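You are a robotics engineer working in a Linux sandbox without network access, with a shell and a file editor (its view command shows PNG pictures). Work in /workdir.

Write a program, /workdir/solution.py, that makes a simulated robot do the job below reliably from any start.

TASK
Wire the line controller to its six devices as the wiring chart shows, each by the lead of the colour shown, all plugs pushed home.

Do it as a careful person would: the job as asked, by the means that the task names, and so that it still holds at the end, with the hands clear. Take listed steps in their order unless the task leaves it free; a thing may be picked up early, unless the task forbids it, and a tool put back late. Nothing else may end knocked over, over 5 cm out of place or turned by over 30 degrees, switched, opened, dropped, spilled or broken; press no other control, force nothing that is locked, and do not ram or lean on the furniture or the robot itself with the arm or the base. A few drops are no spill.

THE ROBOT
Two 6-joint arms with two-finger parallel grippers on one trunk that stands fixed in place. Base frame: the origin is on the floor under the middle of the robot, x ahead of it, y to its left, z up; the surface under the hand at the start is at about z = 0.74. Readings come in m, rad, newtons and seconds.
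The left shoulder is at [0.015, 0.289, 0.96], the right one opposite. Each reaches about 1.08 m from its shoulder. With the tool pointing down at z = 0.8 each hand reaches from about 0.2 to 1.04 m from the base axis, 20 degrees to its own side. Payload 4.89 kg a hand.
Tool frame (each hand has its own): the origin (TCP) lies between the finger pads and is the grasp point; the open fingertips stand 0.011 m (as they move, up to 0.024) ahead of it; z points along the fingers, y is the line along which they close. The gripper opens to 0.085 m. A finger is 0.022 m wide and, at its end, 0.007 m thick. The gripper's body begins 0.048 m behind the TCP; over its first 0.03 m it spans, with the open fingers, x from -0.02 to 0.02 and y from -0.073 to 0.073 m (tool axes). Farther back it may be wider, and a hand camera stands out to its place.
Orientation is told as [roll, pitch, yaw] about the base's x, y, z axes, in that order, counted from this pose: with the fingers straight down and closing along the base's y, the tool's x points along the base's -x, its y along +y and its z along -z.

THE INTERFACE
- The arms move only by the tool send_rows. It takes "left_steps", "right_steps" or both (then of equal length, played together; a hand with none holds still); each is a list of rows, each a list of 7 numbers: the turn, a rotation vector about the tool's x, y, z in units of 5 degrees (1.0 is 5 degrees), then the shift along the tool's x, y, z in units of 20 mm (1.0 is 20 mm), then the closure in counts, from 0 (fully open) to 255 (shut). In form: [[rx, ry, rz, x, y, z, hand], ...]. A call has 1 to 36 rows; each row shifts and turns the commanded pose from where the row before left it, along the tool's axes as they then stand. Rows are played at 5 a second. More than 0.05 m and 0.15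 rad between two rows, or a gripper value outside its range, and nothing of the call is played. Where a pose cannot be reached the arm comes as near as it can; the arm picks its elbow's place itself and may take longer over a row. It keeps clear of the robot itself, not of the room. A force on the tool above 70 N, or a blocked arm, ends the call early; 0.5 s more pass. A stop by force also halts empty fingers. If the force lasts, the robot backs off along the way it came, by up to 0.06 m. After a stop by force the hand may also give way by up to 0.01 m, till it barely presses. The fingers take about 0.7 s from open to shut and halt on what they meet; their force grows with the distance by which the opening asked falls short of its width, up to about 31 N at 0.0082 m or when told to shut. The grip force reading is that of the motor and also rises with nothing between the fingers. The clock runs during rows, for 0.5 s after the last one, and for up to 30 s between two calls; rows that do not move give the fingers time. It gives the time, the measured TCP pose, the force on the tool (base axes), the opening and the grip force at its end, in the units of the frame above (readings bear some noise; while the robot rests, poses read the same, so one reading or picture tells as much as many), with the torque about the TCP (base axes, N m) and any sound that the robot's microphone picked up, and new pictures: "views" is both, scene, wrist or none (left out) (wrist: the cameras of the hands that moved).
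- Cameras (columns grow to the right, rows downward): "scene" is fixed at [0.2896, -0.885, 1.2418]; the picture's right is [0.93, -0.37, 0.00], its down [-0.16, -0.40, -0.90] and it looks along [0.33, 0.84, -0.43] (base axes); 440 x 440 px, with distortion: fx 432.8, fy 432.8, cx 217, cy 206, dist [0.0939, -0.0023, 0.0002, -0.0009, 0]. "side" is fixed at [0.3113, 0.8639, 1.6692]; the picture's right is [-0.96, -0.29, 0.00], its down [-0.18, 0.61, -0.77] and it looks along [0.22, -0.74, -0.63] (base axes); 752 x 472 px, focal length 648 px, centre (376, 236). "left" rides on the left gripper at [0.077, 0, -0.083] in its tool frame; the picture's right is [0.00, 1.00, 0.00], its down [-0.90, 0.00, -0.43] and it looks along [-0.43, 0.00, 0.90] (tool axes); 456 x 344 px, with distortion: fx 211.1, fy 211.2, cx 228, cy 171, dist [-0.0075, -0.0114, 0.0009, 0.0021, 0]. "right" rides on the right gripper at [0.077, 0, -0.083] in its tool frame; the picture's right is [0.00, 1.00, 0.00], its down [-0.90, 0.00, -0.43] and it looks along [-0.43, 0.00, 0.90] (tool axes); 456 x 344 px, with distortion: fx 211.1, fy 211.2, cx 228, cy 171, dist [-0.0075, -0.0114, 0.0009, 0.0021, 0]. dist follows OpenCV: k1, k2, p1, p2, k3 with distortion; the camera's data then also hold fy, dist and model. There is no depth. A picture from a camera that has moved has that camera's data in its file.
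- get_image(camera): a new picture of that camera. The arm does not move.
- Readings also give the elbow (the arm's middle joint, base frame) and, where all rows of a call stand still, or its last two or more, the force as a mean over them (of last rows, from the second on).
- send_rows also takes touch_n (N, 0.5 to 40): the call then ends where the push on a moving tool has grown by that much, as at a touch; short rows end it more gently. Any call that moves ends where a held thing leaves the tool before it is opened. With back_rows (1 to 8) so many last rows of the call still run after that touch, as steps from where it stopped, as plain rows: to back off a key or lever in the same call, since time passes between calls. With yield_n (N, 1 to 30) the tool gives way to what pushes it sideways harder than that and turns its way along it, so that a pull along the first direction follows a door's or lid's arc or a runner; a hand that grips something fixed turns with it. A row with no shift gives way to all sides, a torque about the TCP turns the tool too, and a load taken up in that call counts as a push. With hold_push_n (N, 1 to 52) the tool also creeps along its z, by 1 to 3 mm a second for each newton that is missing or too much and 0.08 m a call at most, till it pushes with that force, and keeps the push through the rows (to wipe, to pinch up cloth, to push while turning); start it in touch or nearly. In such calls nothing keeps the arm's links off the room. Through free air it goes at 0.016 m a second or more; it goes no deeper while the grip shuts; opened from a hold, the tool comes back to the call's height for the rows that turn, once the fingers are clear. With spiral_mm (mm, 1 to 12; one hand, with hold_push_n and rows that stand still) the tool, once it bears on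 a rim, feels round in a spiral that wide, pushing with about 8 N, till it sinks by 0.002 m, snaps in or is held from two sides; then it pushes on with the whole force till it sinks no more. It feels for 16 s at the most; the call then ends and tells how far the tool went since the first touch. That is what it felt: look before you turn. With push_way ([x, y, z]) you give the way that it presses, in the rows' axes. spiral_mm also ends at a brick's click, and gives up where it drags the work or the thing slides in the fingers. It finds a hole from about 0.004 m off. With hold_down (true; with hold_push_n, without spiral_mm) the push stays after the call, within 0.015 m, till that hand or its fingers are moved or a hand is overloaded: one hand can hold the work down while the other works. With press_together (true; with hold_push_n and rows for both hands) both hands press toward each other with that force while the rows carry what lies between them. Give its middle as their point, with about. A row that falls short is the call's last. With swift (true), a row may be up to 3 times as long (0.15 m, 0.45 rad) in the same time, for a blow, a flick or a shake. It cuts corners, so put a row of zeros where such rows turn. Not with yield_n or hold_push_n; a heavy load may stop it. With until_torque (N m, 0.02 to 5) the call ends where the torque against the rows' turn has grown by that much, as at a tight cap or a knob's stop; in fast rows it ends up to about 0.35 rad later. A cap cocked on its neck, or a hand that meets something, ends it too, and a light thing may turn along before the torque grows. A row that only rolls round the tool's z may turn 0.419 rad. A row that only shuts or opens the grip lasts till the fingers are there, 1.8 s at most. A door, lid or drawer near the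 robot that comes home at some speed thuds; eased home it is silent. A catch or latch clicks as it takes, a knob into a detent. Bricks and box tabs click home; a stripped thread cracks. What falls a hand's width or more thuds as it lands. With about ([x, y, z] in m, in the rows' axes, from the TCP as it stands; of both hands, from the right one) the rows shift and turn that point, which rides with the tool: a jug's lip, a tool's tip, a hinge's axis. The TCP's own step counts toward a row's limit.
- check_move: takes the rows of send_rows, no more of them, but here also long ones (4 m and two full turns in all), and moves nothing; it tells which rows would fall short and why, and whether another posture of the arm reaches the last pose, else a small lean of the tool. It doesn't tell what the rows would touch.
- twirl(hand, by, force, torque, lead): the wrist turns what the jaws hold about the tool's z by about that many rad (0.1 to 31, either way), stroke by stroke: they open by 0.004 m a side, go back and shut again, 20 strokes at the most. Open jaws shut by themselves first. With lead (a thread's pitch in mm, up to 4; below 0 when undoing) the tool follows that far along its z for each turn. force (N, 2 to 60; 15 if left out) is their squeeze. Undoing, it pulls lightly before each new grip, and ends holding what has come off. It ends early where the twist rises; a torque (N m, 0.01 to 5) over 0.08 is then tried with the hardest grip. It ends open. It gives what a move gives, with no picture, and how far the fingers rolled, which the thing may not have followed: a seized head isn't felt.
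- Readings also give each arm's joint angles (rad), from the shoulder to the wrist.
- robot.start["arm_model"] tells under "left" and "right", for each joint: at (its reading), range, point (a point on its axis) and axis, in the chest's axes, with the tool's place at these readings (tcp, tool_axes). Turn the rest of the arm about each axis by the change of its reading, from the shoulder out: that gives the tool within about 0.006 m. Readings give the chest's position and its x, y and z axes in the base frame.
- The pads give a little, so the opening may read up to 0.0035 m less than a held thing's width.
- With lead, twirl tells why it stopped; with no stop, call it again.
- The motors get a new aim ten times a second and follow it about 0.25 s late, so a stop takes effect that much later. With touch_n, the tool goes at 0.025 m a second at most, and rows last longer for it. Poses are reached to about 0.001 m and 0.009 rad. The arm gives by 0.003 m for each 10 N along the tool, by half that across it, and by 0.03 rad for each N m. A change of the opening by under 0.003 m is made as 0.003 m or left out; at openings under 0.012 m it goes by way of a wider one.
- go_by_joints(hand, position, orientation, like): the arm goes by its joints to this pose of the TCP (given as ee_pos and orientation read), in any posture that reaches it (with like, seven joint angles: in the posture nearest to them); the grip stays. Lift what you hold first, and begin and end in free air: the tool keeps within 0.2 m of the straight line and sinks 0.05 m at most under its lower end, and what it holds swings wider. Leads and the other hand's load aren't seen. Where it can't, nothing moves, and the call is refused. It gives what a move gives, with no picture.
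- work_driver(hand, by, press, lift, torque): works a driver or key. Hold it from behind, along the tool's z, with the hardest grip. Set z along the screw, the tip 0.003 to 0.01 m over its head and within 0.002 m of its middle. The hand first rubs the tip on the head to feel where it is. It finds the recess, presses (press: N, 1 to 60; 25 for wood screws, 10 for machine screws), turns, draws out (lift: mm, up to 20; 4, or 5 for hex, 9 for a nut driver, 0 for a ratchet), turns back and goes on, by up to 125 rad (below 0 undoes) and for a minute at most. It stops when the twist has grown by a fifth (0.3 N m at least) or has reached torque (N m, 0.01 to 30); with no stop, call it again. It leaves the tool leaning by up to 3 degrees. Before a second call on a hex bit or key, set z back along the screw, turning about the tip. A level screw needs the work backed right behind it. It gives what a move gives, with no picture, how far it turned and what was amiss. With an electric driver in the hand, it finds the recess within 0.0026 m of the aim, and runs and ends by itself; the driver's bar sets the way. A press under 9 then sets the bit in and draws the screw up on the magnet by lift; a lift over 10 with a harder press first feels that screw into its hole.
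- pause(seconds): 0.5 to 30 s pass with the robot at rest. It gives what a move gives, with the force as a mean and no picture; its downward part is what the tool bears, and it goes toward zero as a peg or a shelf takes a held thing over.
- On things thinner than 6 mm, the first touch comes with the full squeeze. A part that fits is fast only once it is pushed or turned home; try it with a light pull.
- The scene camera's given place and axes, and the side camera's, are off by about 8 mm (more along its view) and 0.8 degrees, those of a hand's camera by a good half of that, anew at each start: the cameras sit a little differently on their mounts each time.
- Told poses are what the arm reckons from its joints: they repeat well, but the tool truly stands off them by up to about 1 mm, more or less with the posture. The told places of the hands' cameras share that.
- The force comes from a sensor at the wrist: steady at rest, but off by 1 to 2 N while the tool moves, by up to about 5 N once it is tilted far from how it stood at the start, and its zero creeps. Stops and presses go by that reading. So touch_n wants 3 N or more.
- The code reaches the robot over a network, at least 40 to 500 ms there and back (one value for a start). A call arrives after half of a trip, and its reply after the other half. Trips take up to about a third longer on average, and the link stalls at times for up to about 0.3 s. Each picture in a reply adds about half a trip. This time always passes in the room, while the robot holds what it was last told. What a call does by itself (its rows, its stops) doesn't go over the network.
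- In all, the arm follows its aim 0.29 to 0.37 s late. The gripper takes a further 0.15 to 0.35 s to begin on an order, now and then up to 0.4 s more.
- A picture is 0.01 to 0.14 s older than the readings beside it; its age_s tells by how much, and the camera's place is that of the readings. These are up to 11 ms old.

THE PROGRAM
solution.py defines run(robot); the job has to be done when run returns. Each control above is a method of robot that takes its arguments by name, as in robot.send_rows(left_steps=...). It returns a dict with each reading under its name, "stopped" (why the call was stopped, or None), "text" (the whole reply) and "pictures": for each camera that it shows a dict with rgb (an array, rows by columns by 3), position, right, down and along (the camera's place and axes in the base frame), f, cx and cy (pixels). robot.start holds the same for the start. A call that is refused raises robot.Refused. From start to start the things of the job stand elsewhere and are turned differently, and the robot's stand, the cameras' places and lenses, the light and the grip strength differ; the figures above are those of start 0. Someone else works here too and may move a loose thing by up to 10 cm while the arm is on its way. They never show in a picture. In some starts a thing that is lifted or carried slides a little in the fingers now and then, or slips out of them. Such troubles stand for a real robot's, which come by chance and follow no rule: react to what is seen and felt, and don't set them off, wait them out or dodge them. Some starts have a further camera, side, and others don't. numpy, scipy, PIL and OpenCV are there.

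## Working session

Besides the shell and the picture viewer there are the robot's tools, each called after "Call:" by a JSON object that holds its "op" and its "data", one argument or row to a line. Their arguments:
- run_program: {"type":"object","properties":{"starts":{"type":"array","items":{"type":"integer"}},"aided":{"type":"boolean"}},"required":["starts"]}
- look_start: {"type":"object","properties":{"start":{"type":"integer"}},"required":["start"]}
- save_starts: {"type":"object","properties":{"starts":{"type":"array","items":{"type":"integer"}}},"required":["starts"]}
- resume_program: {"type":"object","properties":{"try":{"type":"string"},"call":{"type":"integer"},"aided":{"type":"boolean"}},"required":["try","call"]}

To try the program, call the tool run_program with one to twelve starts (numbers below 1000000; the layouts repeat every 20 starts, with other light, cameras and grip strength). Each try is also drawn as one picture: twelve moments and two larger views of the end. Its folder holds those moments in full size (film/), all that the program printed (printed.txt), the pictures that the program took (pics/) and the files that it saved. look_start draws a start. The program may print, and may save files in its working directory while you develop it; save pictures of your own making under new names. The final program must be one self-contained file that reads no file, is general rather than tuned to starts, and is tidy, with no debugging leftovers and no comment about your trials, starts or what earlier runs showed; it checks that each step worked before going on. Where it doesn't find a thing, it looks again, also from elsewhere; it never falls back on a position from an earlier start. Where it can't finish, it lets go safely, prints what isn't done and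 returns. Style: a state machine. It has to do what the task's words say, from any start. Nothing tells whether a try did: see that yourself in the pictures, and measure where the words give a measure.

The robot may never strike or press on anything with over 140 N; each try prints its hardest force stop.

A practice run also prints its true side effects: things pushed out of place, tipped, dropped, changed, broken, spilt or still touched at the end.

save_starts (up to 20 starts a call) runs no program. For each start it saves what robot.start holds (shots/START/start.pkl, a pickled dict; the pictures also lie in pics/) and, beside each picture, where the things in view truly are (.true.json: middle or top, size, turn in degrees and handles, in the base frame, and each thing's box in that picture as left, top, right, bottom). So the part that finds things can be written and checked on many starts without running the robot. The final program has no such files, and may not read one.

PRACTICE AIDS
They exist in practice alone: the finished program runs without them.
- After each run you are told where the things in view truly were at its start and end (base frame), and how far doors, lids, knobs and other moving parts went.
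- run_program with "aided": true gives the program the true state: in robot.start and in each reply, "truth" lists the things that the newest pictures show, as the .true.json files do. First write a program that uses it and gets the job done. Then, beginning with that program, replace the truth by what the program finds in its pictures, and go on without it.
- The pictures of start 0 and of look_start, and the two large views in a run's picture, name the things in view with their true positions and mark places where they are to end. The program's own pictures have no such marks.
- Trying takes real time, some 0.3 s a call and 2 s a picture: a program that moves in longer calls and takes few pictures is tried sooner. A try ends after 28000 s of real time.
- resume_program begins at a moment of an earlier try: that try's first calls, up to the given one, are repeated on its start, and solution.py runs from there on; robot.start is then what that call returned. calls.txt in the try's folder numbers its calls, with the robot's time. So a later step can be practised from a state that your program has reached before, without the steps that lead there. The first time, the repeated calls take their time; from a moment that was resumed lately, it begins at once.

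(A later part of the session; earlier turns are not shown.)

View /workdir/tmp/g0.png

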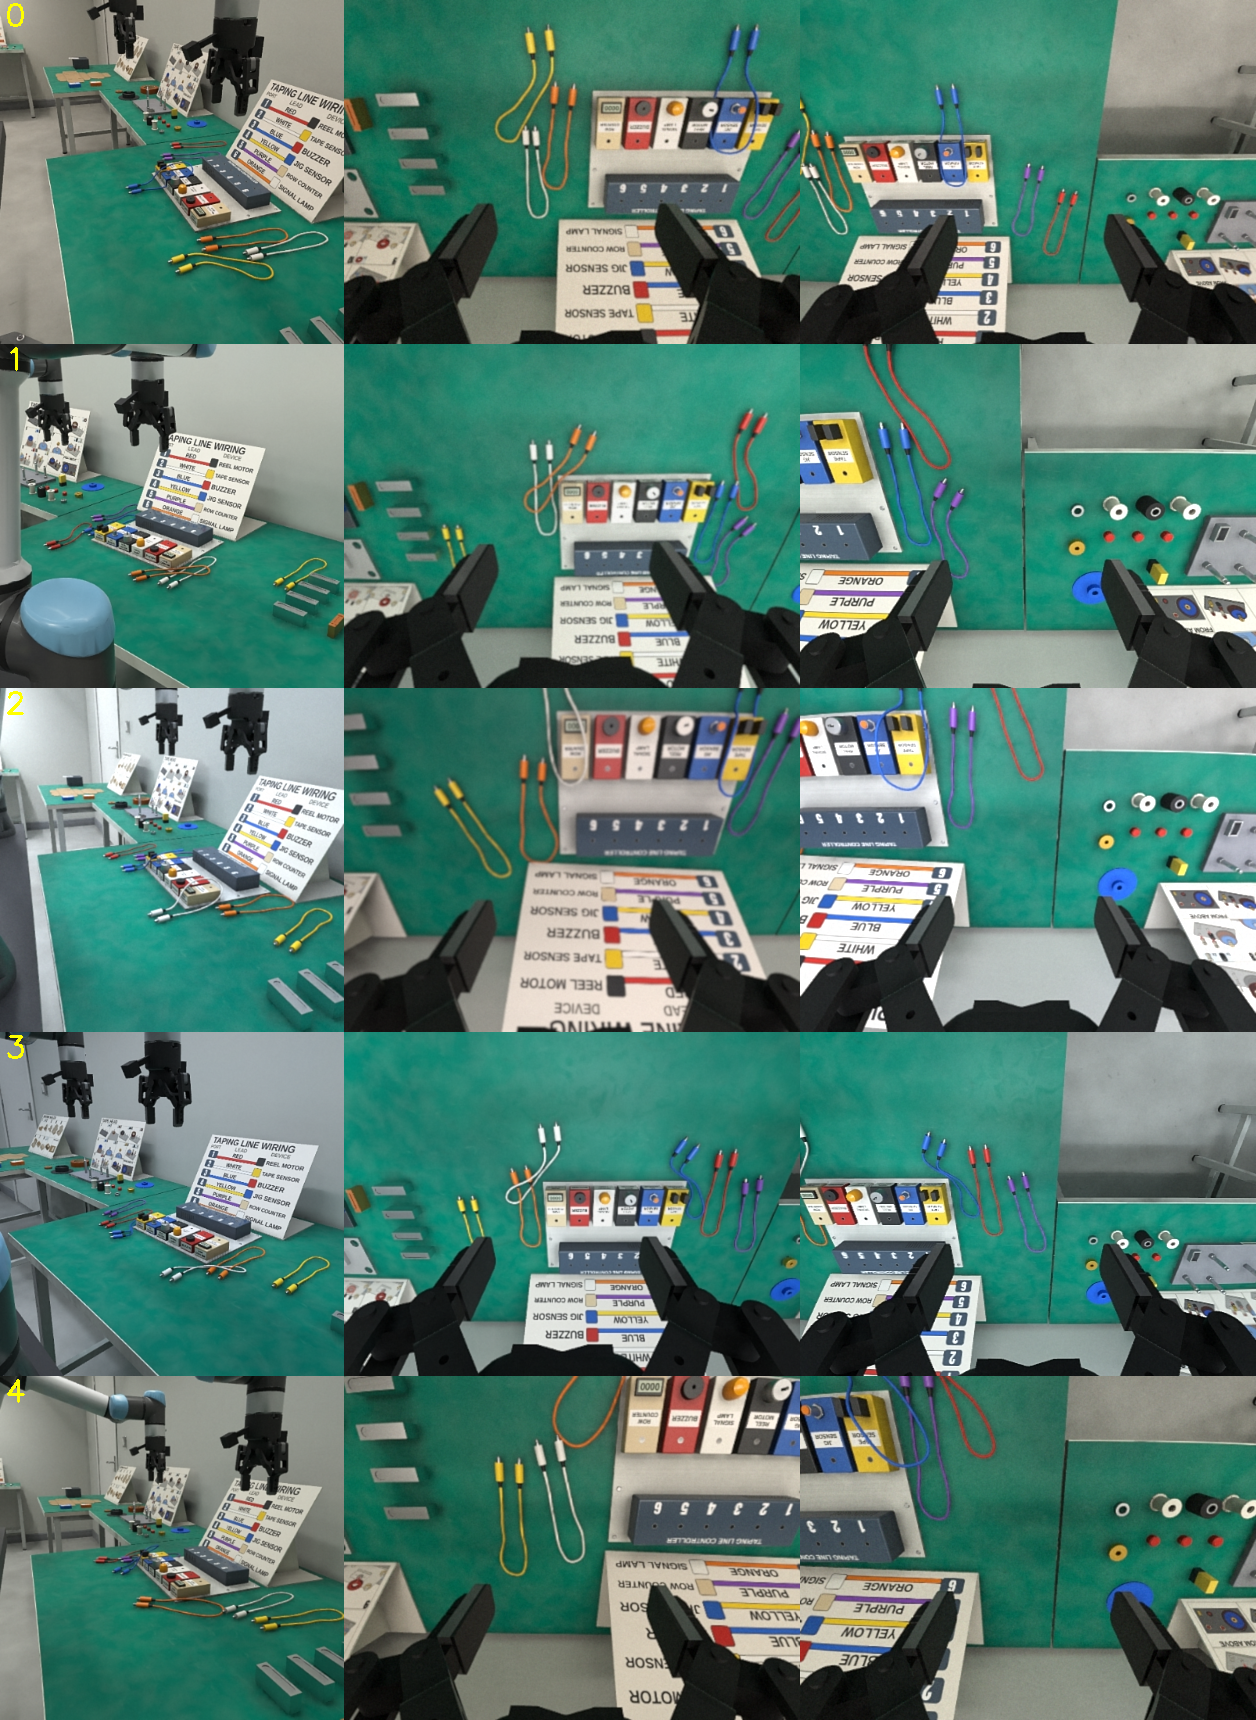

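View /workdir/tmp/g1.png

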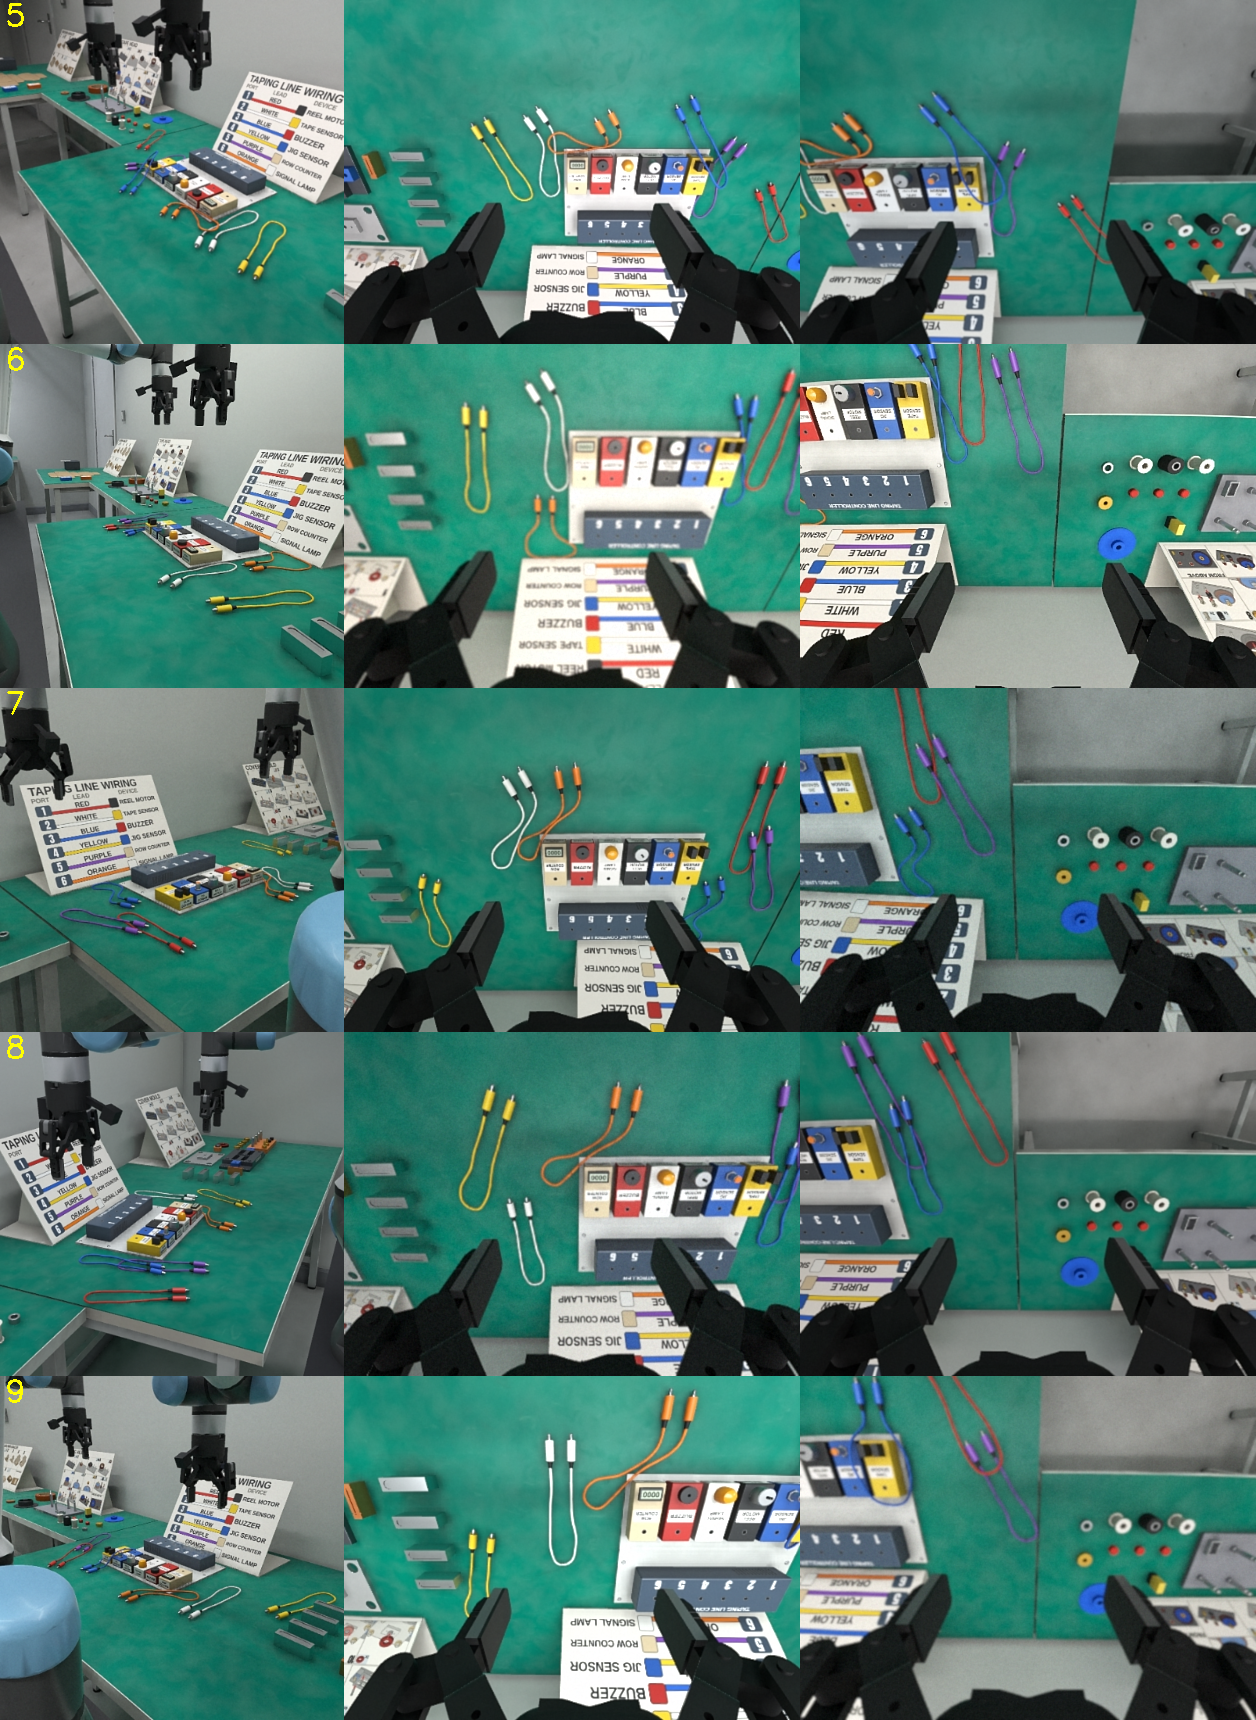

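View /workdir/tmp/g2.png

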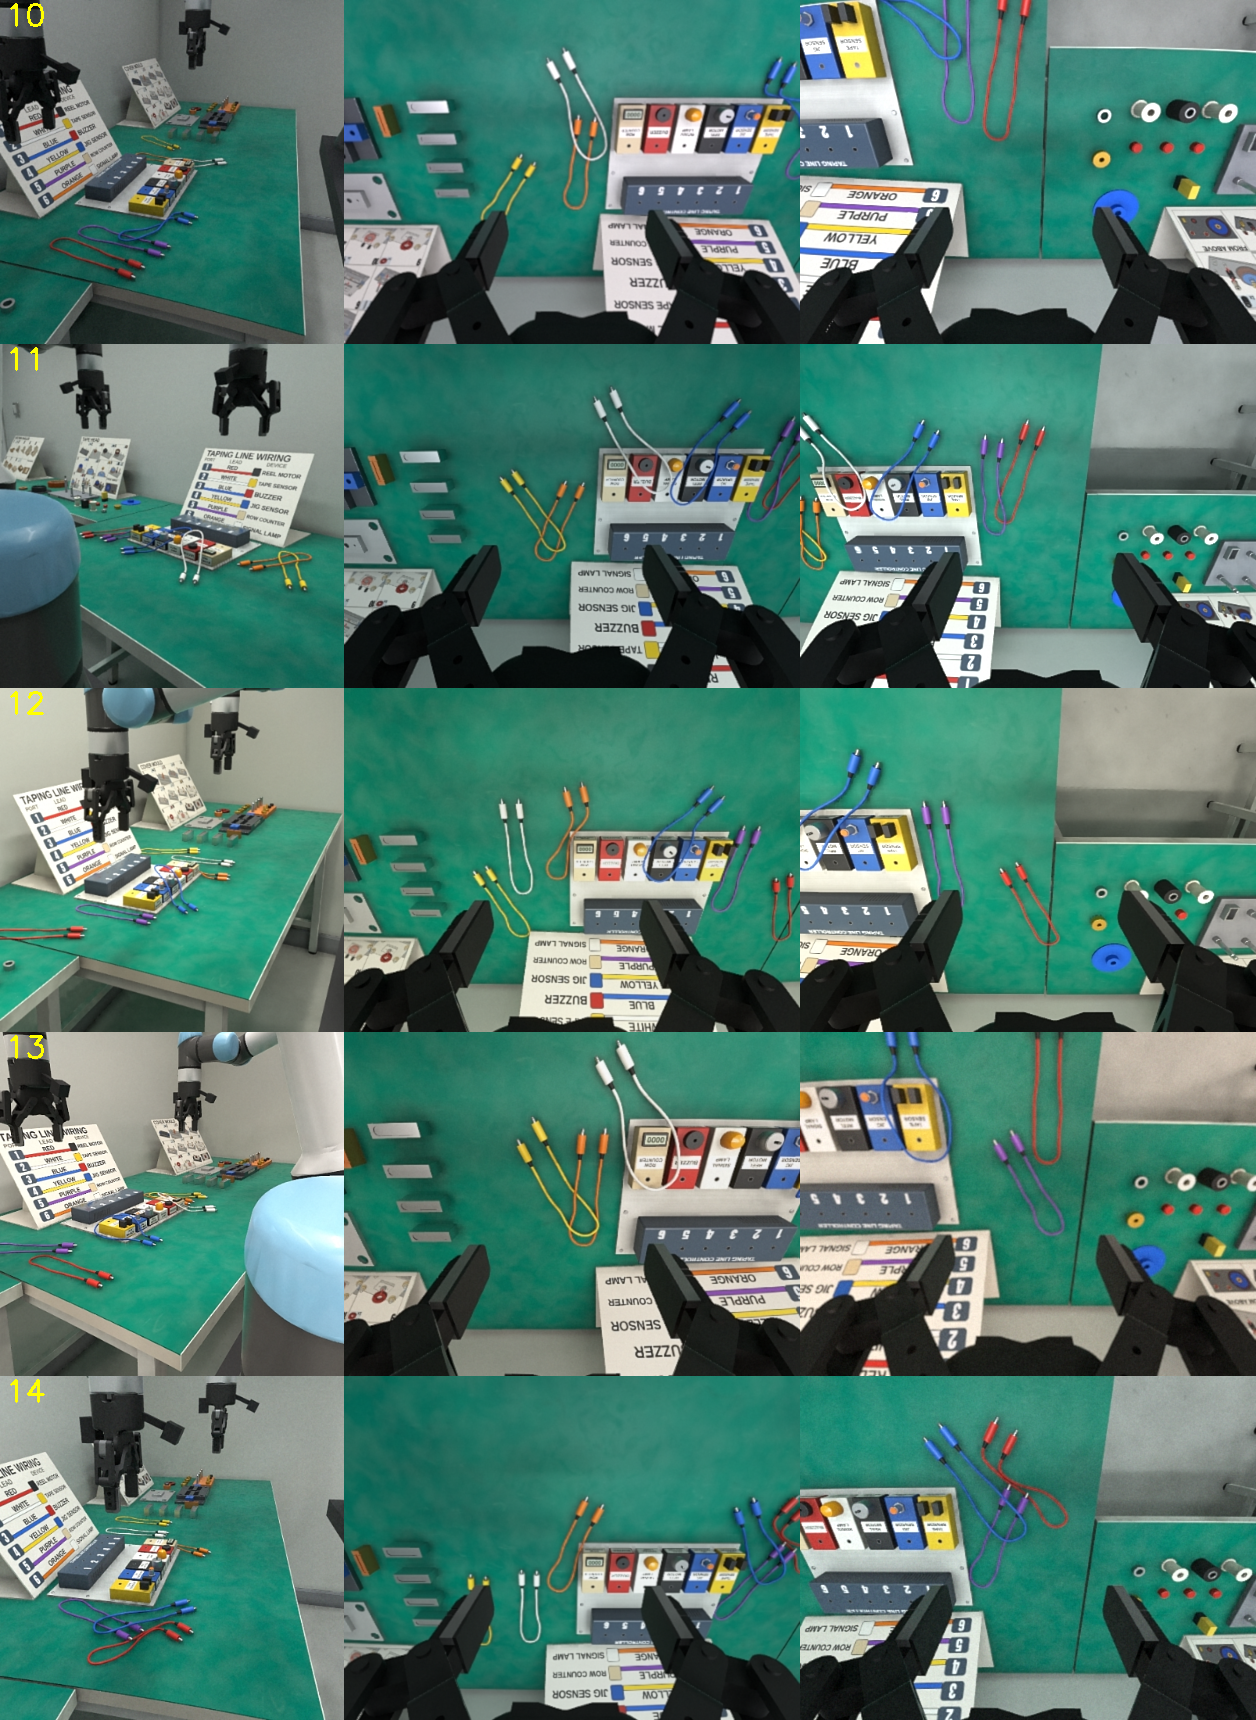

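View /workdir/tmp/g3.png

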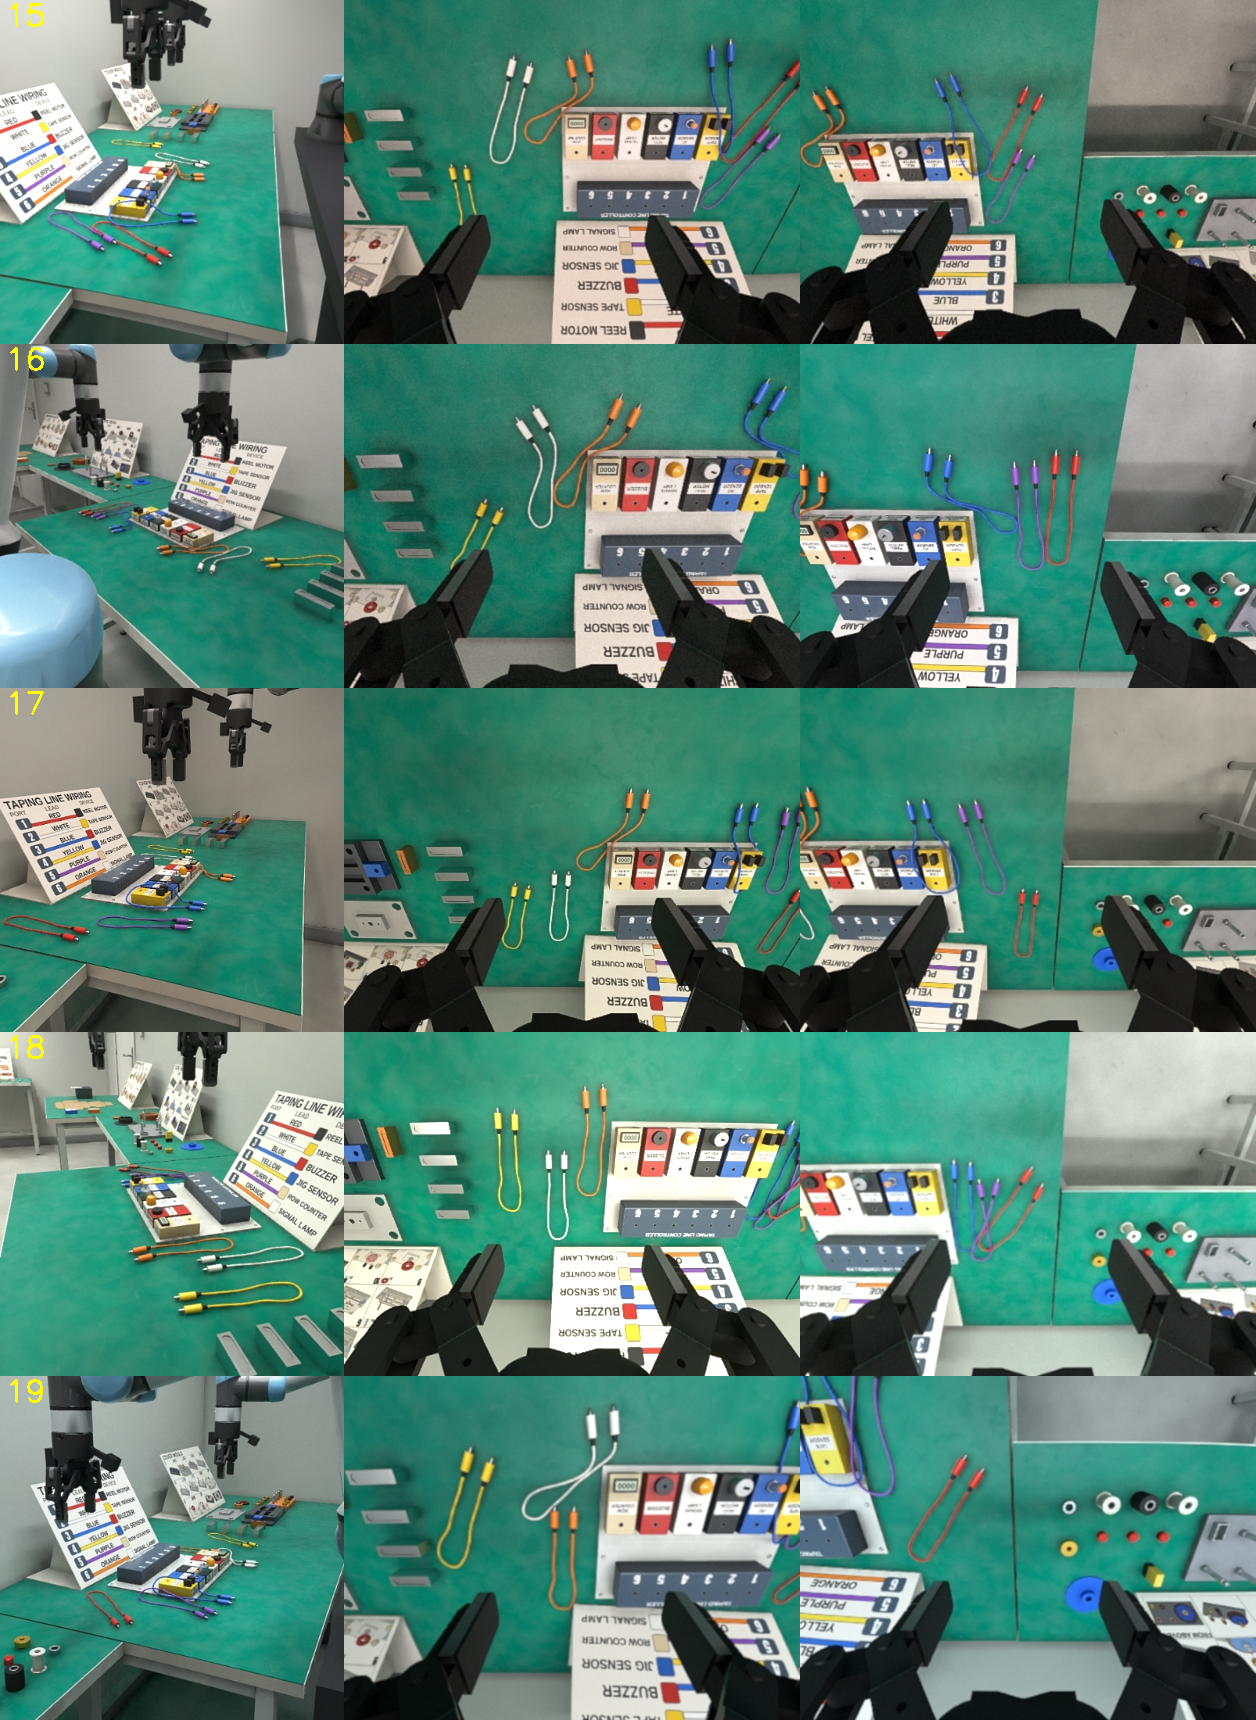

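```bash
cd /workdir; python3 - <<'E'
import json,glob
names=set()
for i in range(20):
    T={}
    for f in glob.glob(f'shots/{i}/pics/*.true.json'):
        for t in json.load(open(f))['things']:
            T[(t['name'],tuple(t['centre']))]=t; names.add(t['name'])
    print(i,' | '.join(f"{k[0][:3]} {k[1][0]:.2f},{k[1][1]:.2f},{k[1][2]:.3f} {t.get('yaw',0):.0f}/{t.get('tilt',0):.0f}" for k,t in sorted(T.items()) if 'plug' in k[0]))
print(names)
E
```

```text
0 blu 0.52,-0.04,0.746 -88/90 | blu 0.52,-0.07,0.746 -88/90 | pur 0.69,0.11,0.746 -101/90 | pur 0.69,0.14,0.746 -101/90 | red 0.75,0.19,0.746 -101/90 | red 0.76,0.22,0.746 -101/90 | whi 0.68,-0.42,0.746 -92/90 | whi 0.68,-0.40,0.746 -89/90 | yel 0.52,-0.37,0.746 -84/90 | yel 0.52,-0.40,0.746 -84/90
1 blu 0.63,0.21,0.746 -92/90 | blu 0.63,0.24,0.746 -92/90 | pur 0.72,0.28,0.746 -124/90 | pur 0.73,0.30,0.746 -124/90 | red 0.49,0.22,0.746 -103/90 | red 0.50,0.25,0.746 -103/90 | whi 0.55,-0.19,0.746 -90/90 | whi 0.55,-0.16,0.746 -90/90 | yel 0.73,-0.42,0.746 -94/90 | yel 0.73,-0.39,0.746 -94/90
2 blu 0.44,0.04,0.746 -95/90 | blu 0.45,0.07,0.746 -95/90 | pur 0.51,0.12,0.746 -99/90 | pur 0.51,0.15,0.746 -99/90 | red 0.42,0.21,0.746 -69/90 | red 0.43,0.18,0.746 -69/90 | whi 0.42,-0.24,0.746 -82/90 | whi 0.43,-0.27,0.746 -82/90 | yel 0.62,-0.44,0.746 -66/90 | yel 0.63,-0.47,0.746 -66/90
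3 blu 0.52,-0.01,0.746 -117/90 | blu 0.53,0.02,0.746 -117/90 | pur 0.60,0.20,0.746 -75/90 | pur 0.61,0.16,0.746 -75/90 | red 0.55,0.12,0.746 -85/90 | red 0.55,0.08,0.746 -85/90 | whi 0.49,-0.26,0.746 -84/90 | whi 0.49,-0.29,0.746 -84/90 | yel 0.65,-0.49,0.746 -89/90 | yel 0.65,-0.46,0.746 -89/90
4 blu 0.47,0.03,0.746 -51/90 | blu 0.49,0.00,0.746 -51/90 | pur 0.53,0.10,0.746 -92/90 | pur 0.53,0.13,0.746 -92/90 | red 0.45,0.13,0.746 -118/90 | red 0.46,0.16,0.746 -118/90 | whi 0.64,-0.33,0.746 -78/90 | whi 0.65,-0.36,0.746 -79/90 | yel 0.67,-0.43,0.746 -94/90 | yel 0.68,-0.40,0.746 -94/90
5 blu 0.50,0.02,0.746 -54/90 | blu 0.52,-0.01,0.746 -54/90 | pur 0.59,0.12,0.746 -116/90 | pur 0.60,0.14,0.746 -116/90 | red 0.70,0.26,0.746 -55/90 | red 0.71,0.23,0.746 -55/90 | whi 0.52,-0.29,0.746 -57/90 | whi 0.54,-0.32,0.746 -57/90 | yel 0.55,-0.40,0.746 -67/90 | yel 0.56,-0.43,0.746 -67/90
6 blu 0.45,0.16,0.746 116/90 | blu 0.46,0.19,0.746 96/90 | pur 0.47,0.33,0.746 -74/90 | pur 0.48,0.30,0.746 -74/90 | red 0.41,0.24,0.746 -92/90 | red 0.41,0.27,0.746 -93/90 | whi 0.42,-0.18,0.746 -57/90 | whi 0.43,-0.21,0.746 -57/90 | yel 0.47,-0.34,0.746 -99/90 | yel 0.47,-0.30,0.746 -99/90
7 blu 0.71,0.19,0.746 -66/90 | blu 0.72,0.16,0.746 -66/90 | pur 0.60,0.26,0.746 -67/90 | pur 0.61,0.23,0.746 -66/89 | red 0.49,0.23,0.746 -89/90 | red 0.49,0.20,0.746 -89/90 | whi 0.49,-0.21,0.746 -63/90 | whi 0.51,-0.24,0.746 -63/90 | yel 0.70,-0.46,0.746 -115/90 | yel 0.72,-0.43,0.746 -115/90
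8 blu 0.53,0.24,0.746 -87/89 | blu 0.54,0.21,0.746 -86/89 | pur 0.44,0.19,0.746 -72/90 | pur 0.45,0.16,0.746 -80/90 | red 0.44,0.32,0.746 -66/90 | red 0.45,0.29,0.746 -66/90 | whi 0.64,-0.24,0.746 -86/90 | whi 0.64,-0.27,0.746 -86/90 | yel 0.46,-0.28,0.746 -115/90 | yel 0.47,-0.26,0.746 -115/90
9 blu 0.49,0.12,0.746 -92/90 | blu 0.49,0.16,0.746 -91/90 | pur 0.56,0.33,0.746 -62/90 | pur 0.57,0.30,0.746 -62/90 | red 0.43,0.26,0.746 -60/90 | red 0.44,0.23,0.746 -60/90 | whi 0.51,-0.27,0.746 -90/90 | whi 0.51,-0.23,0.746 -90/90 | yel 0.66,-0.41,0.746 -105/90 | yel 0.67,-0.38,0.746 -105/90
10 blu 0.50,0.09,0.746 -102/90 | blu 0.50,0.12,0.746 -102/90 | pur 0.52,0.23,0.746 -96/90 | pur 0.53,0.26,0.746 -96/90 | red 0.55,0.30,0.746 -102/90 | red 0.56,0.34,0.746 -102/90 | whi 0.48,-0.28,0.746 -62/90 | whi 0.50,-0.31,0.746 -62/90 | yel 0.68,-0.39,0.746 -124/90 | yel 0.69,-0.37,0.746 -124/90
11 blu 0.53,-0.01,0.746 -125/90 | blu 0.55,0.01,0.746 -125/90 | pur 0.56,0.11,0.746 -102/90 | pur 0.56,0.14,0.746 -102/90 | red 0.53,0.18,0.746 -110/90 | red 0.54,0.21,0.746 -110/90 | whi 0.51,-0.22,0.746 -60/90 | whi 0.53,-0.25,0.746 -60/90 | yel 0.65,-0.41,0.746 -59/90 | yel 0.67,-0.44,0.746 -60/90
12 blu 0.53,0.11,0.746 -125/90 | blu 0.54,0.13,0.746 -125/90 | pur 0.60,0.20,0.746 -90/90 | pur 0.60,0.23,0.746 -90/90 | red 0.71,0.36,0.746 -66/90 | red 0.72,0.33,0.746 -66/90 | whi 0.55,-0.24,0.746 -89/90 | whi 0.55,-0.28,0.746 -89/90 | yel 0.70,-0.32,0.746 -68/90 | yel 0.71,-0.35,0.746 -68/90
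13 blu 0.49,0.02,0.746 -92/90 | blu 0.49,0.05,0.746 -89/90 | pur 0.64,0.20,0.746 -62/90 | pur 0.65,0.17,0.746 -62/90 | red 0.47,0.26,0.746 -89/90 | red 0.47,0.23,0.746 -89/90 | whi 0.47,-0.26,0.746 -56/90 | whi 0.49,-0.29,0.746 -56/90 | yel 0.56,-0.38,0.746 -64/90 | yel 0.59,-0.41,0.746 -67/90
14 blu 0.57,0.23,0.746 -55/90 | blu 0.59,0.20,0.746 -55/90 | pur 0.66,0.31,0.746 -115/90 | pur 0.68,0.34,0.746 -115/91 | red 0.57,0.29,0.746 -121/90 | red 0.58,0.32,0.746 -121/90 | whi 0.73,-0.22,0.746 -94/90 | whi 0.73,-0.19,0.746 -94/90 | yel 0.74,-0.33,0.746 -99/90 | yel 0.75,-0.30,0.746 -99/90
15 blu 0.45,0.20,0.746 -73/90 | blu 0.46,0.17,0.746 -73/90 | pur 0.60,0.32,0.746 -116/90 | pur 0.62,0.35,0.746 -116/90 | red 0.47,0.34,0.746 -116/90 | red 0.49,0.36,0.746 -116/90 | whi 0.48,-0.19,0.746 -111/90 | whi 0.49,-0.16,0.746 -111/90 | yel 0.69,-0.34,0.746 -94/90 | yel 0.69,-0.31,0.746 -94/90
16 blu 0.51,0.17,0.746 -108/90 | blu 0.52,0.20,0.746 -108/90 | pur 0.53,0.34,0.746 -86/90 | pur 0.53,0.30,0.746 -86/90 | red 0.51,0.37,0.746 -90/90 | red 0.51,0.40,0.746 -90/90 | whi 0.55,-0.17,0.746 -58/90 | whi 0.56,-0.20,0.746 -58/90 | yel 0.70,-0.29,0.746 -121/90 | yel 0.72,-0.27,0.746 -121/90
17 blu 0.58,0.10,0.746 -85/90 | blu 0.58,0.06,0.746 -87/90 | pur 0.58,0.20,0.746 -78/90 | pur 0.59,0.17,0.746 -78/90 | red 0.79,0.28,0.746 -95/90 | red 0.79,0.31,0.746 -95/90 | whi 0.73,-0.31,0.746 -94/90 | whi 0.74,-0.28,0.746 -94/90 | yel 0.77,-0.41,0.746 -105/90 | yel 0.78,-0.38,0.746 -105/90
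18 blu 0.56,0.20,0.746 -96/90 | blu 0.56,0.23,0.746 -96/90 | pur 0.60,0.28,0.746 72/90 | pur 0.60,0.25,0.746 93/90 | red 0.57,0.34,0.746 -123/90 | red 0.61,0.37,0.746 -115/90 | whi 0.62,-0.27,0.746 -91/90 | whi 0.62,-0.24,0.746 -91/90 | yel 0.54,-0.36,0.746 -95/90 | yel 0.55,-0.33,0.746 -95/90
19 blu 0.43,0.20,0.746 -85/90 | blu 0.43,0.17,0.746 -85/90 | pur 0.44,0.27,0.746 -114/90 | pur 0.45,0.29,0.746 -114/90 | red 0.59,0.39,0.746 -128/90 | red 0.61,0.41,0.746 -128/90 | whi 0.44,-0.08,0.746 -82/90 | whi 0.45,-0.12,0.746 -82/90 | yel 0.49,-0.30,0.746 -118/90 | yel 0.50,-0.27,0.746 -118/90
{'yellow lead', 'white plug', 'white lead', 'red lead', 'purple lead', 'blue plug', 'orange lead', 'purple plug', 'yellow plug', 'red plug', 'blue lead'}
```

```bash
cd /workdir; mkdir -p dev; cat > dev/base.py <<'E'
import numpy as np, cv2, pickle, time
from scipy.spatial.transform import Rotation as Rot
DOWN = np.diag([-1.0, 1.0, -1.0])
def R_of(rpy): return Rot.from_euler('xyz', rpy).as_matrix() @ DOWN
def rpy_of(R): return Rot.from_matrix(R @ DOWN).as_euler('xyz')
def RT(yaw=0, tilt=0):
    "tilt>0: fingers point toward the camera's side (-x at yaw 0)"
    return Rot.from_euler('z', yaw, degrees=True).as_matrix() @ Rot.from_euler('y', tilt, degrees=True).as_matrix() @ DOWN
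class Bot:
    def __init__(s, robot):
        s.r = robot; s.last = dict(robot.start); s.grip = {'left': 0, 'right': 0}; s.log = []
    def pose(s, h): return np.array(s.last[h + '_ee_pos']), R_of(s.last[h + '_orientation'])
    def rows(s, p0, R0, p1, R1, g, step=0.04, turn=0.14, n=None):
        rv = Rot.from_matrix(R0.T @ R1).as_rotvec()
        n = n or max(1, int(np.ceil(max(np.linalg.norm(p1 - p0) / step, np.linalg.norm(rv) / turn))))
        out = []; R = R0
        for i in range(n):
            d = R.T @ (p1 - p0) / n
            out.append([*(np.degrees(rv / n) / 5), *(d / 0.02), g])
            R = R @ Rot.from_rotvec(rv / n).as_matrix()
        return [[float(v) for v in r] for r in out]
    def send(s, **k):
        t = time.time()
        o = s.r.send_rows(**k); s.last.update(o); s.log.append(o); o['wall'] = time.time() - t
        return o
    def go(s, h, p, R, g=None, step=0.04, turn=0.14, hold=0, **k):
        if g is not None: s.grip[h] = g
        p0, R0 = s.pose(h); p = np.array(p, float)
        rows = s.rows(p0, R0, p, R, s.grip[h], step, turn) + [[0]*6 + [s.grip[h]]] * hold
        while len(rows) > 36:
            s.send(**{h + '_steps': rows[:36]}); rows = rows[36:]
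        o = s.send(**{h + '_steps': rows}, **k)
        p1, R1 = s.pose(h)
        print(f"t={o['clock']:.1f} wall={o['wall']:.1f} {h} at {p1} err {np.round((p1-p)*1000,1)} rot {np.round(np.degrees(Rot.from_matrix(R1@R.T).as_rotvec()),2)} F {o[h+'_wrist_force']} gap {o[h+'_finger_gap']} gf {o[h+'_grasp_force']} stop {o['stopped']}")
        return o
    def save(s): pickle.dump(s.log, open('log.pkl', 'wb'))
E
cat dev/base.py > solution.py; cat >> solution.py <<'E'
def run(robot):
    b = Bot(robot)
    b.go('left', [0.5, 0.35, 1.1], RT())
    o = b.go('right', [0.72, -0.15, 1.0], RT(0, 20), views='wrist'); print(o['text'])
    b.go('right', [0.70, -0.15, 0.92], RT(0, 20), views='wrist')
    b.go('right', [0.68, -0.20, 0.86], RT(0, 10), views='wrist')
    b.go('right', [0.68, -0.08, 0.86], RT(0, 10), views='wrist')
    b.go('right', [0.74, -0.08, 0.85], RT(0, 0), views='wrist')
    b.go('right', [0.74, -0.20, 0.85], RT(0, 0), views='wrist')
    b.go('right', [0.60, -0.15, 0.95], RT(0, -30), views='wrist')
    b.go('right', [0.58, -0.15, 0.84], RT(0, -30), views='both')
    b.go('right', [0.55, -0.385, 0.86], RT(0, 0))
    b.go('right', [0.56, -0.385, 0.79], RT(0, 20), g=170, hold=4, views='wrist')
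    b.go('right', [0.55, -0.15, 0.95], RT(0, 0), g=255)
    b.go('left', [0.55, 0.05, 0.95], Rot.from_euler('x', -80, degrees=True).as_matrix() @ RT(), views='both')
    o = robot.get_image(camera='side'); print(o.keys(), o['text']); b.log.append(o)
    b.save()
E
```

```text
(no output)
```

Call:
{"op": "run_program", "data": {
  "starts": [0]
}}

```text
start 0: the program ran to its end; ended at 34 s after 14 calls; force stops 0; side effects: none; picture: runs/002_start0/film.png
truly, at the start (base frame, m): red lead middle [0.868, 0.185, 0.743]; red plug middle [0.759, 0.222, 0.746], turned -101.0 degrees; red plug middle [0.753, 0.191, 0.746], turned -101.0 degrees; white lead middle [0.793, -0.413, 0.743]; white plug middle [0.681, -0.404, 0.746], turned -89.0 degrees; white plug middle [0.68, -0.423, 0.746], turned -92.0 degrees; blue lead middle [0.623, -0.052, 0.767]; blue plug middle [0.515, -0.037, 0.746], turned -88.0 degrees; blue plug middle [0.516, -0.068, 0.746], turned -88.0 degrees; yellow lead middle [0.621, -0.422, 0.743]; yellow plug middle [0.519, -0.37, 0.746], turned -84.0 degrees; yellow plug middle [0.522, -0.402, 0.746], turned -84.0 degrees; purple lead middle [0.799, 0.102, 0.743]; purple plug middle [0.691, 0.139, 0.746], turned -101.0 degrees; purple plug middle [0.685, 0.107, 0.746], turned -101.0 degrees; orange lead middle [0.716, -0.364, 0.743]
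truly, at the end (base frame, m): red lead middle [0.868, 0.185, 0.743]; red plug middle [0.759, 0.222, 0.746], turned -101.0 degrees; red plug middle [0.753, 0.191, 0.746], turned -101.0 degrees; white lead middle [0.793, -0.413, 0.743]; white plug middle [0.681, -0.404, 0.746], turned -89.0 degrees; white plug middle [0.68, -0.423, 0.746], turned -92.0 degrees; blue lead middle [0.623, -0.052, 0.767]; blue plug middle [0.515, -0.037, 0.746], turned -88.0 degrees; blue plug middle [0.516, -0.068, 0.746], turned -88.0 degrees; yellow lead middle [0.621, -0.422, 0.743]; yellow plug middle [0.519, -0.37, 0.746], turned -84.0 degrees; yellow plug middle [0.522, -0.402, 0.746], turned -84.0 degrees; purple lead middle [0.799, 0.102, 0.743]; purple plug middle [0.691, 0.139, 0.746], turned -101.0 degrees; purple plug middle [0.685, 0.107, 0.746], turned -101.0 degrees; orange lead middle [0.716, -0.364, 0.743]
003] err [ 0.2 -1.2  0.3] rot [ 0.   -0.12  0.11] F [-1.1, 0.7, -0.6] gap 0.0851 gf 0.1 stop None
clock: 5.7
left_ee_pos: [0.4993, 0.3493, 1.0999]
left_orientation: [0.0, 0.0, 0.0]
left_wrist_force: [0.0, -0.1, 0.4]
left_torque: [0.02, 0.01, 0.01]
left_finger_gap: 0.0851
left_grasp_force: 0.1
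left_joint angles: [-0.147, -0.155, 0.0, 1.824, 1.669, 1.571, -0.147]
left_elbow: [-0.0039, 0.4031, 1.38]
right_ee_pos: [0.7202, -0.1512, 1.0003]
right_orientation: [0.0, 0.347, 0.002]
right_wrist_force: [-1.1, 0.7, -0.6]
right_torque: [-0.08, -0.12, 0.02]
right_finger_gap: 0.0851
right_grasp_force: 0.1
right_joint angles: [0.176, 0.759, 0.0, 0.829, 1.246, 1.511, 0.164]
right_elbow: [0.3471, -0.362, 1.2679]
right joints allow a turn about the tool's z of: [2.793, -3.142]
chest position: [0.0002, -0.0001, 0.96]
chest axes: [[1.0, 0.0, 0.0], [0.0, 1.0, 0.0], [0.0, 0.0, 1.0]]
t=8.5 wall=2.8 right at [ 0.6994 -0.1486  0.9193] err [-0.6  1.4 -0.7] rot [ 0.   -0.12  0.11] F [-1.0, 0.3, 0.1] gap 0.0851 gf 0.0 stop None
t=10.4 wall=2.3 right at [ 0.6797 -0.2001  0.8608] err [-0.3 -0.1  0.8] rot [ 0.17  0.2  -0.32] F [-0.5, 0.2, 0.4] gap 0.0851 gf 0.0 stop None
t=12.5 wall=2.4 right at [ 0.6796 -0.0802  0.8596] err [-0.4 -0.2 -0.4] rot [-0.17  0.2   0.2 ] F [-0.6, 0.1, -0.2] gap 0.0851 gf 0.0 stop None
t=14.3 wall=2.0 right at [ 0.7406 -0.0802  0.85  ] err [ 0.6 -0.2  0. ] rot [-0.12 -0.29 -0.17] F [-0.3, 0.0, -0.2] gap 0.0851 gf 0.1 stop None
t=16.2 wall=2.3 right at [ 0.7399 -0.2002  0.8495] err [-0.1 -0.2 -0.5] rot [ 0.17  0.11 -0.17] F [0.0, -0.3, -0.3] gap 0.0851 gf 0.1 stop None
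t=18.9 wall=2.8 right at [ 0.5992 -0.1503  0.9504] err [-0.8 -0.3  0.4] rot [-0.1  -0.14  0.23] F [1.2, -1.6, -0.4] gap 0.0851 gf 0.1 stop None
t=20.8 wall=2.7 right at [ 0.5796 -0.1501  0.8401] err [-0.4 -0.1  0.1] rot [-0.2  -0.14  0.17] F [0.7, -1.7, -0.2] gap 0.0851 gf 0.0 stop None
t=23.5 wall=2.4 right at [ 0.5501 -0.3848  0.8592] err [ 0.1  0.2 -0.8] rot [ 0.57  0.23 -0.4 ] F [0.0, 0.1, -0.3] gap 0.0851 gf 0.0 stop None
t=26.1 wall=3.1 right at [ 0.5599 -0.3854  0.7895] err [-0.1 -0.4 -0.5] rot [-0.38 -0.12  0.14] F [-1.0, 0.7, -0.1] gap 0.0282 gf 0.0 stop None
t=29.0 wall=2.4 right at [ 0.5504 -0.1499  0.9504] err [0.4 0.1 0.4] rot [-0.11  0.    0.  ] F [-0.2, -0.7, -0.3] gap 0.0 gf 23.8 stop None
t=32.3 wall=3.6 left at [0.5504 0.0505 0.9497] err [ 0.4  0.5 -0.3] rot [0.19 0.   0.11] F [-1.4, 0.2, 1.4] gap 0.0851 gf 0.0 stop None
dict_keys(['stopped', 'text', 'taken', 'pictures']) taken
```

```bash
cd /workdir; ls runs/002_start0 runs/002_start0/pics; cat runs/002_start0/calls.txt | cut -c1-200; cat > dev/mont.py <<'E'
import sys,cv2,numpy as np
# usage: mont.py out cols scale files...
out,cols,sc=sys.argv[1],int(sys.argv[2]),float(sys.argv[3]); fs=sys.argv[4:]
ims=[]
for f in fs:
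    im=cv2.imread(f); im=cv2.resize(im,None,fx=sc,fy=sc,interpolation=cv2.INTER_CUBIC if sc>1 else cv2.INTER_AREA)
    cv2.putText(im,f.split('/')[-1][:-4],(4,16),0,0.55,(0,255,255),1,cv2.LINE_AA); ims.append(im)
H=max(i.shape[0] for i in ims);W=max(i.shape[1] for i in ims)
ims=[np.pad(i,((0,H-i.shape[0]),(0,W-i.shape[1]),(0,0))) for i in ims]
while len(ims)%cols: ims.append(np.zeros_like(ims[0]))
cv2.imwrite(out,np.vstack([np.hstack(ims[i:i+cols]) for i in range(0,len(ims),cols)]))
E
python3 dev/mont.py tmp/m.png 2 1.6 $(ls runs/002_start0/pics/*right.png | sed -n 2,7p); python3 dev/mont.py tmp/m2.png 2 1.6 $(ls runs/002_start0/pics/*right.png | sed -n 8,10p) $(ls runs/002_start0/pics/*left.png | tail -1)
```

```text
runs/002_start0:
calls.txt
film
film.png
log.pkl
pics
printed.txt
solution.py

runs/002_start0/pics:
000_left.json
000_left.png
000_right.json
000_right.png
000_scene.json
000_scene.png
000_side.json
000_side.png
002_right.json
002_right.png
004_right.json
004_right.png
005_right.json
005_right.png
006_right.json
006_right.png
008_right.json
008_right.png
009_right.json
009_right.png
010_right.json
010_right.png
012_right.json
012_right.png
012_scene.json
012_scene.png
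014_right.json
014_right.png
017_left.json
017_left.png
017_scene.json
017_scene.png
018_side.json
018_side.png
1 2.4 s send_rows
2 5.7 s send_rows
3 8.5 s send_rows
4 10.4 s send_rows
5 12.5 s send_rows
6 14.3 s send_rows
7 16.2 s send_rows
8 18.9 s send_rows
9 20.8 s send_rows
10 23.5 s send_rows
11 26.1 s send_rows
12 29.0 s send_rows
13 32.3 s send_rows
14 33.2 s get_image
```

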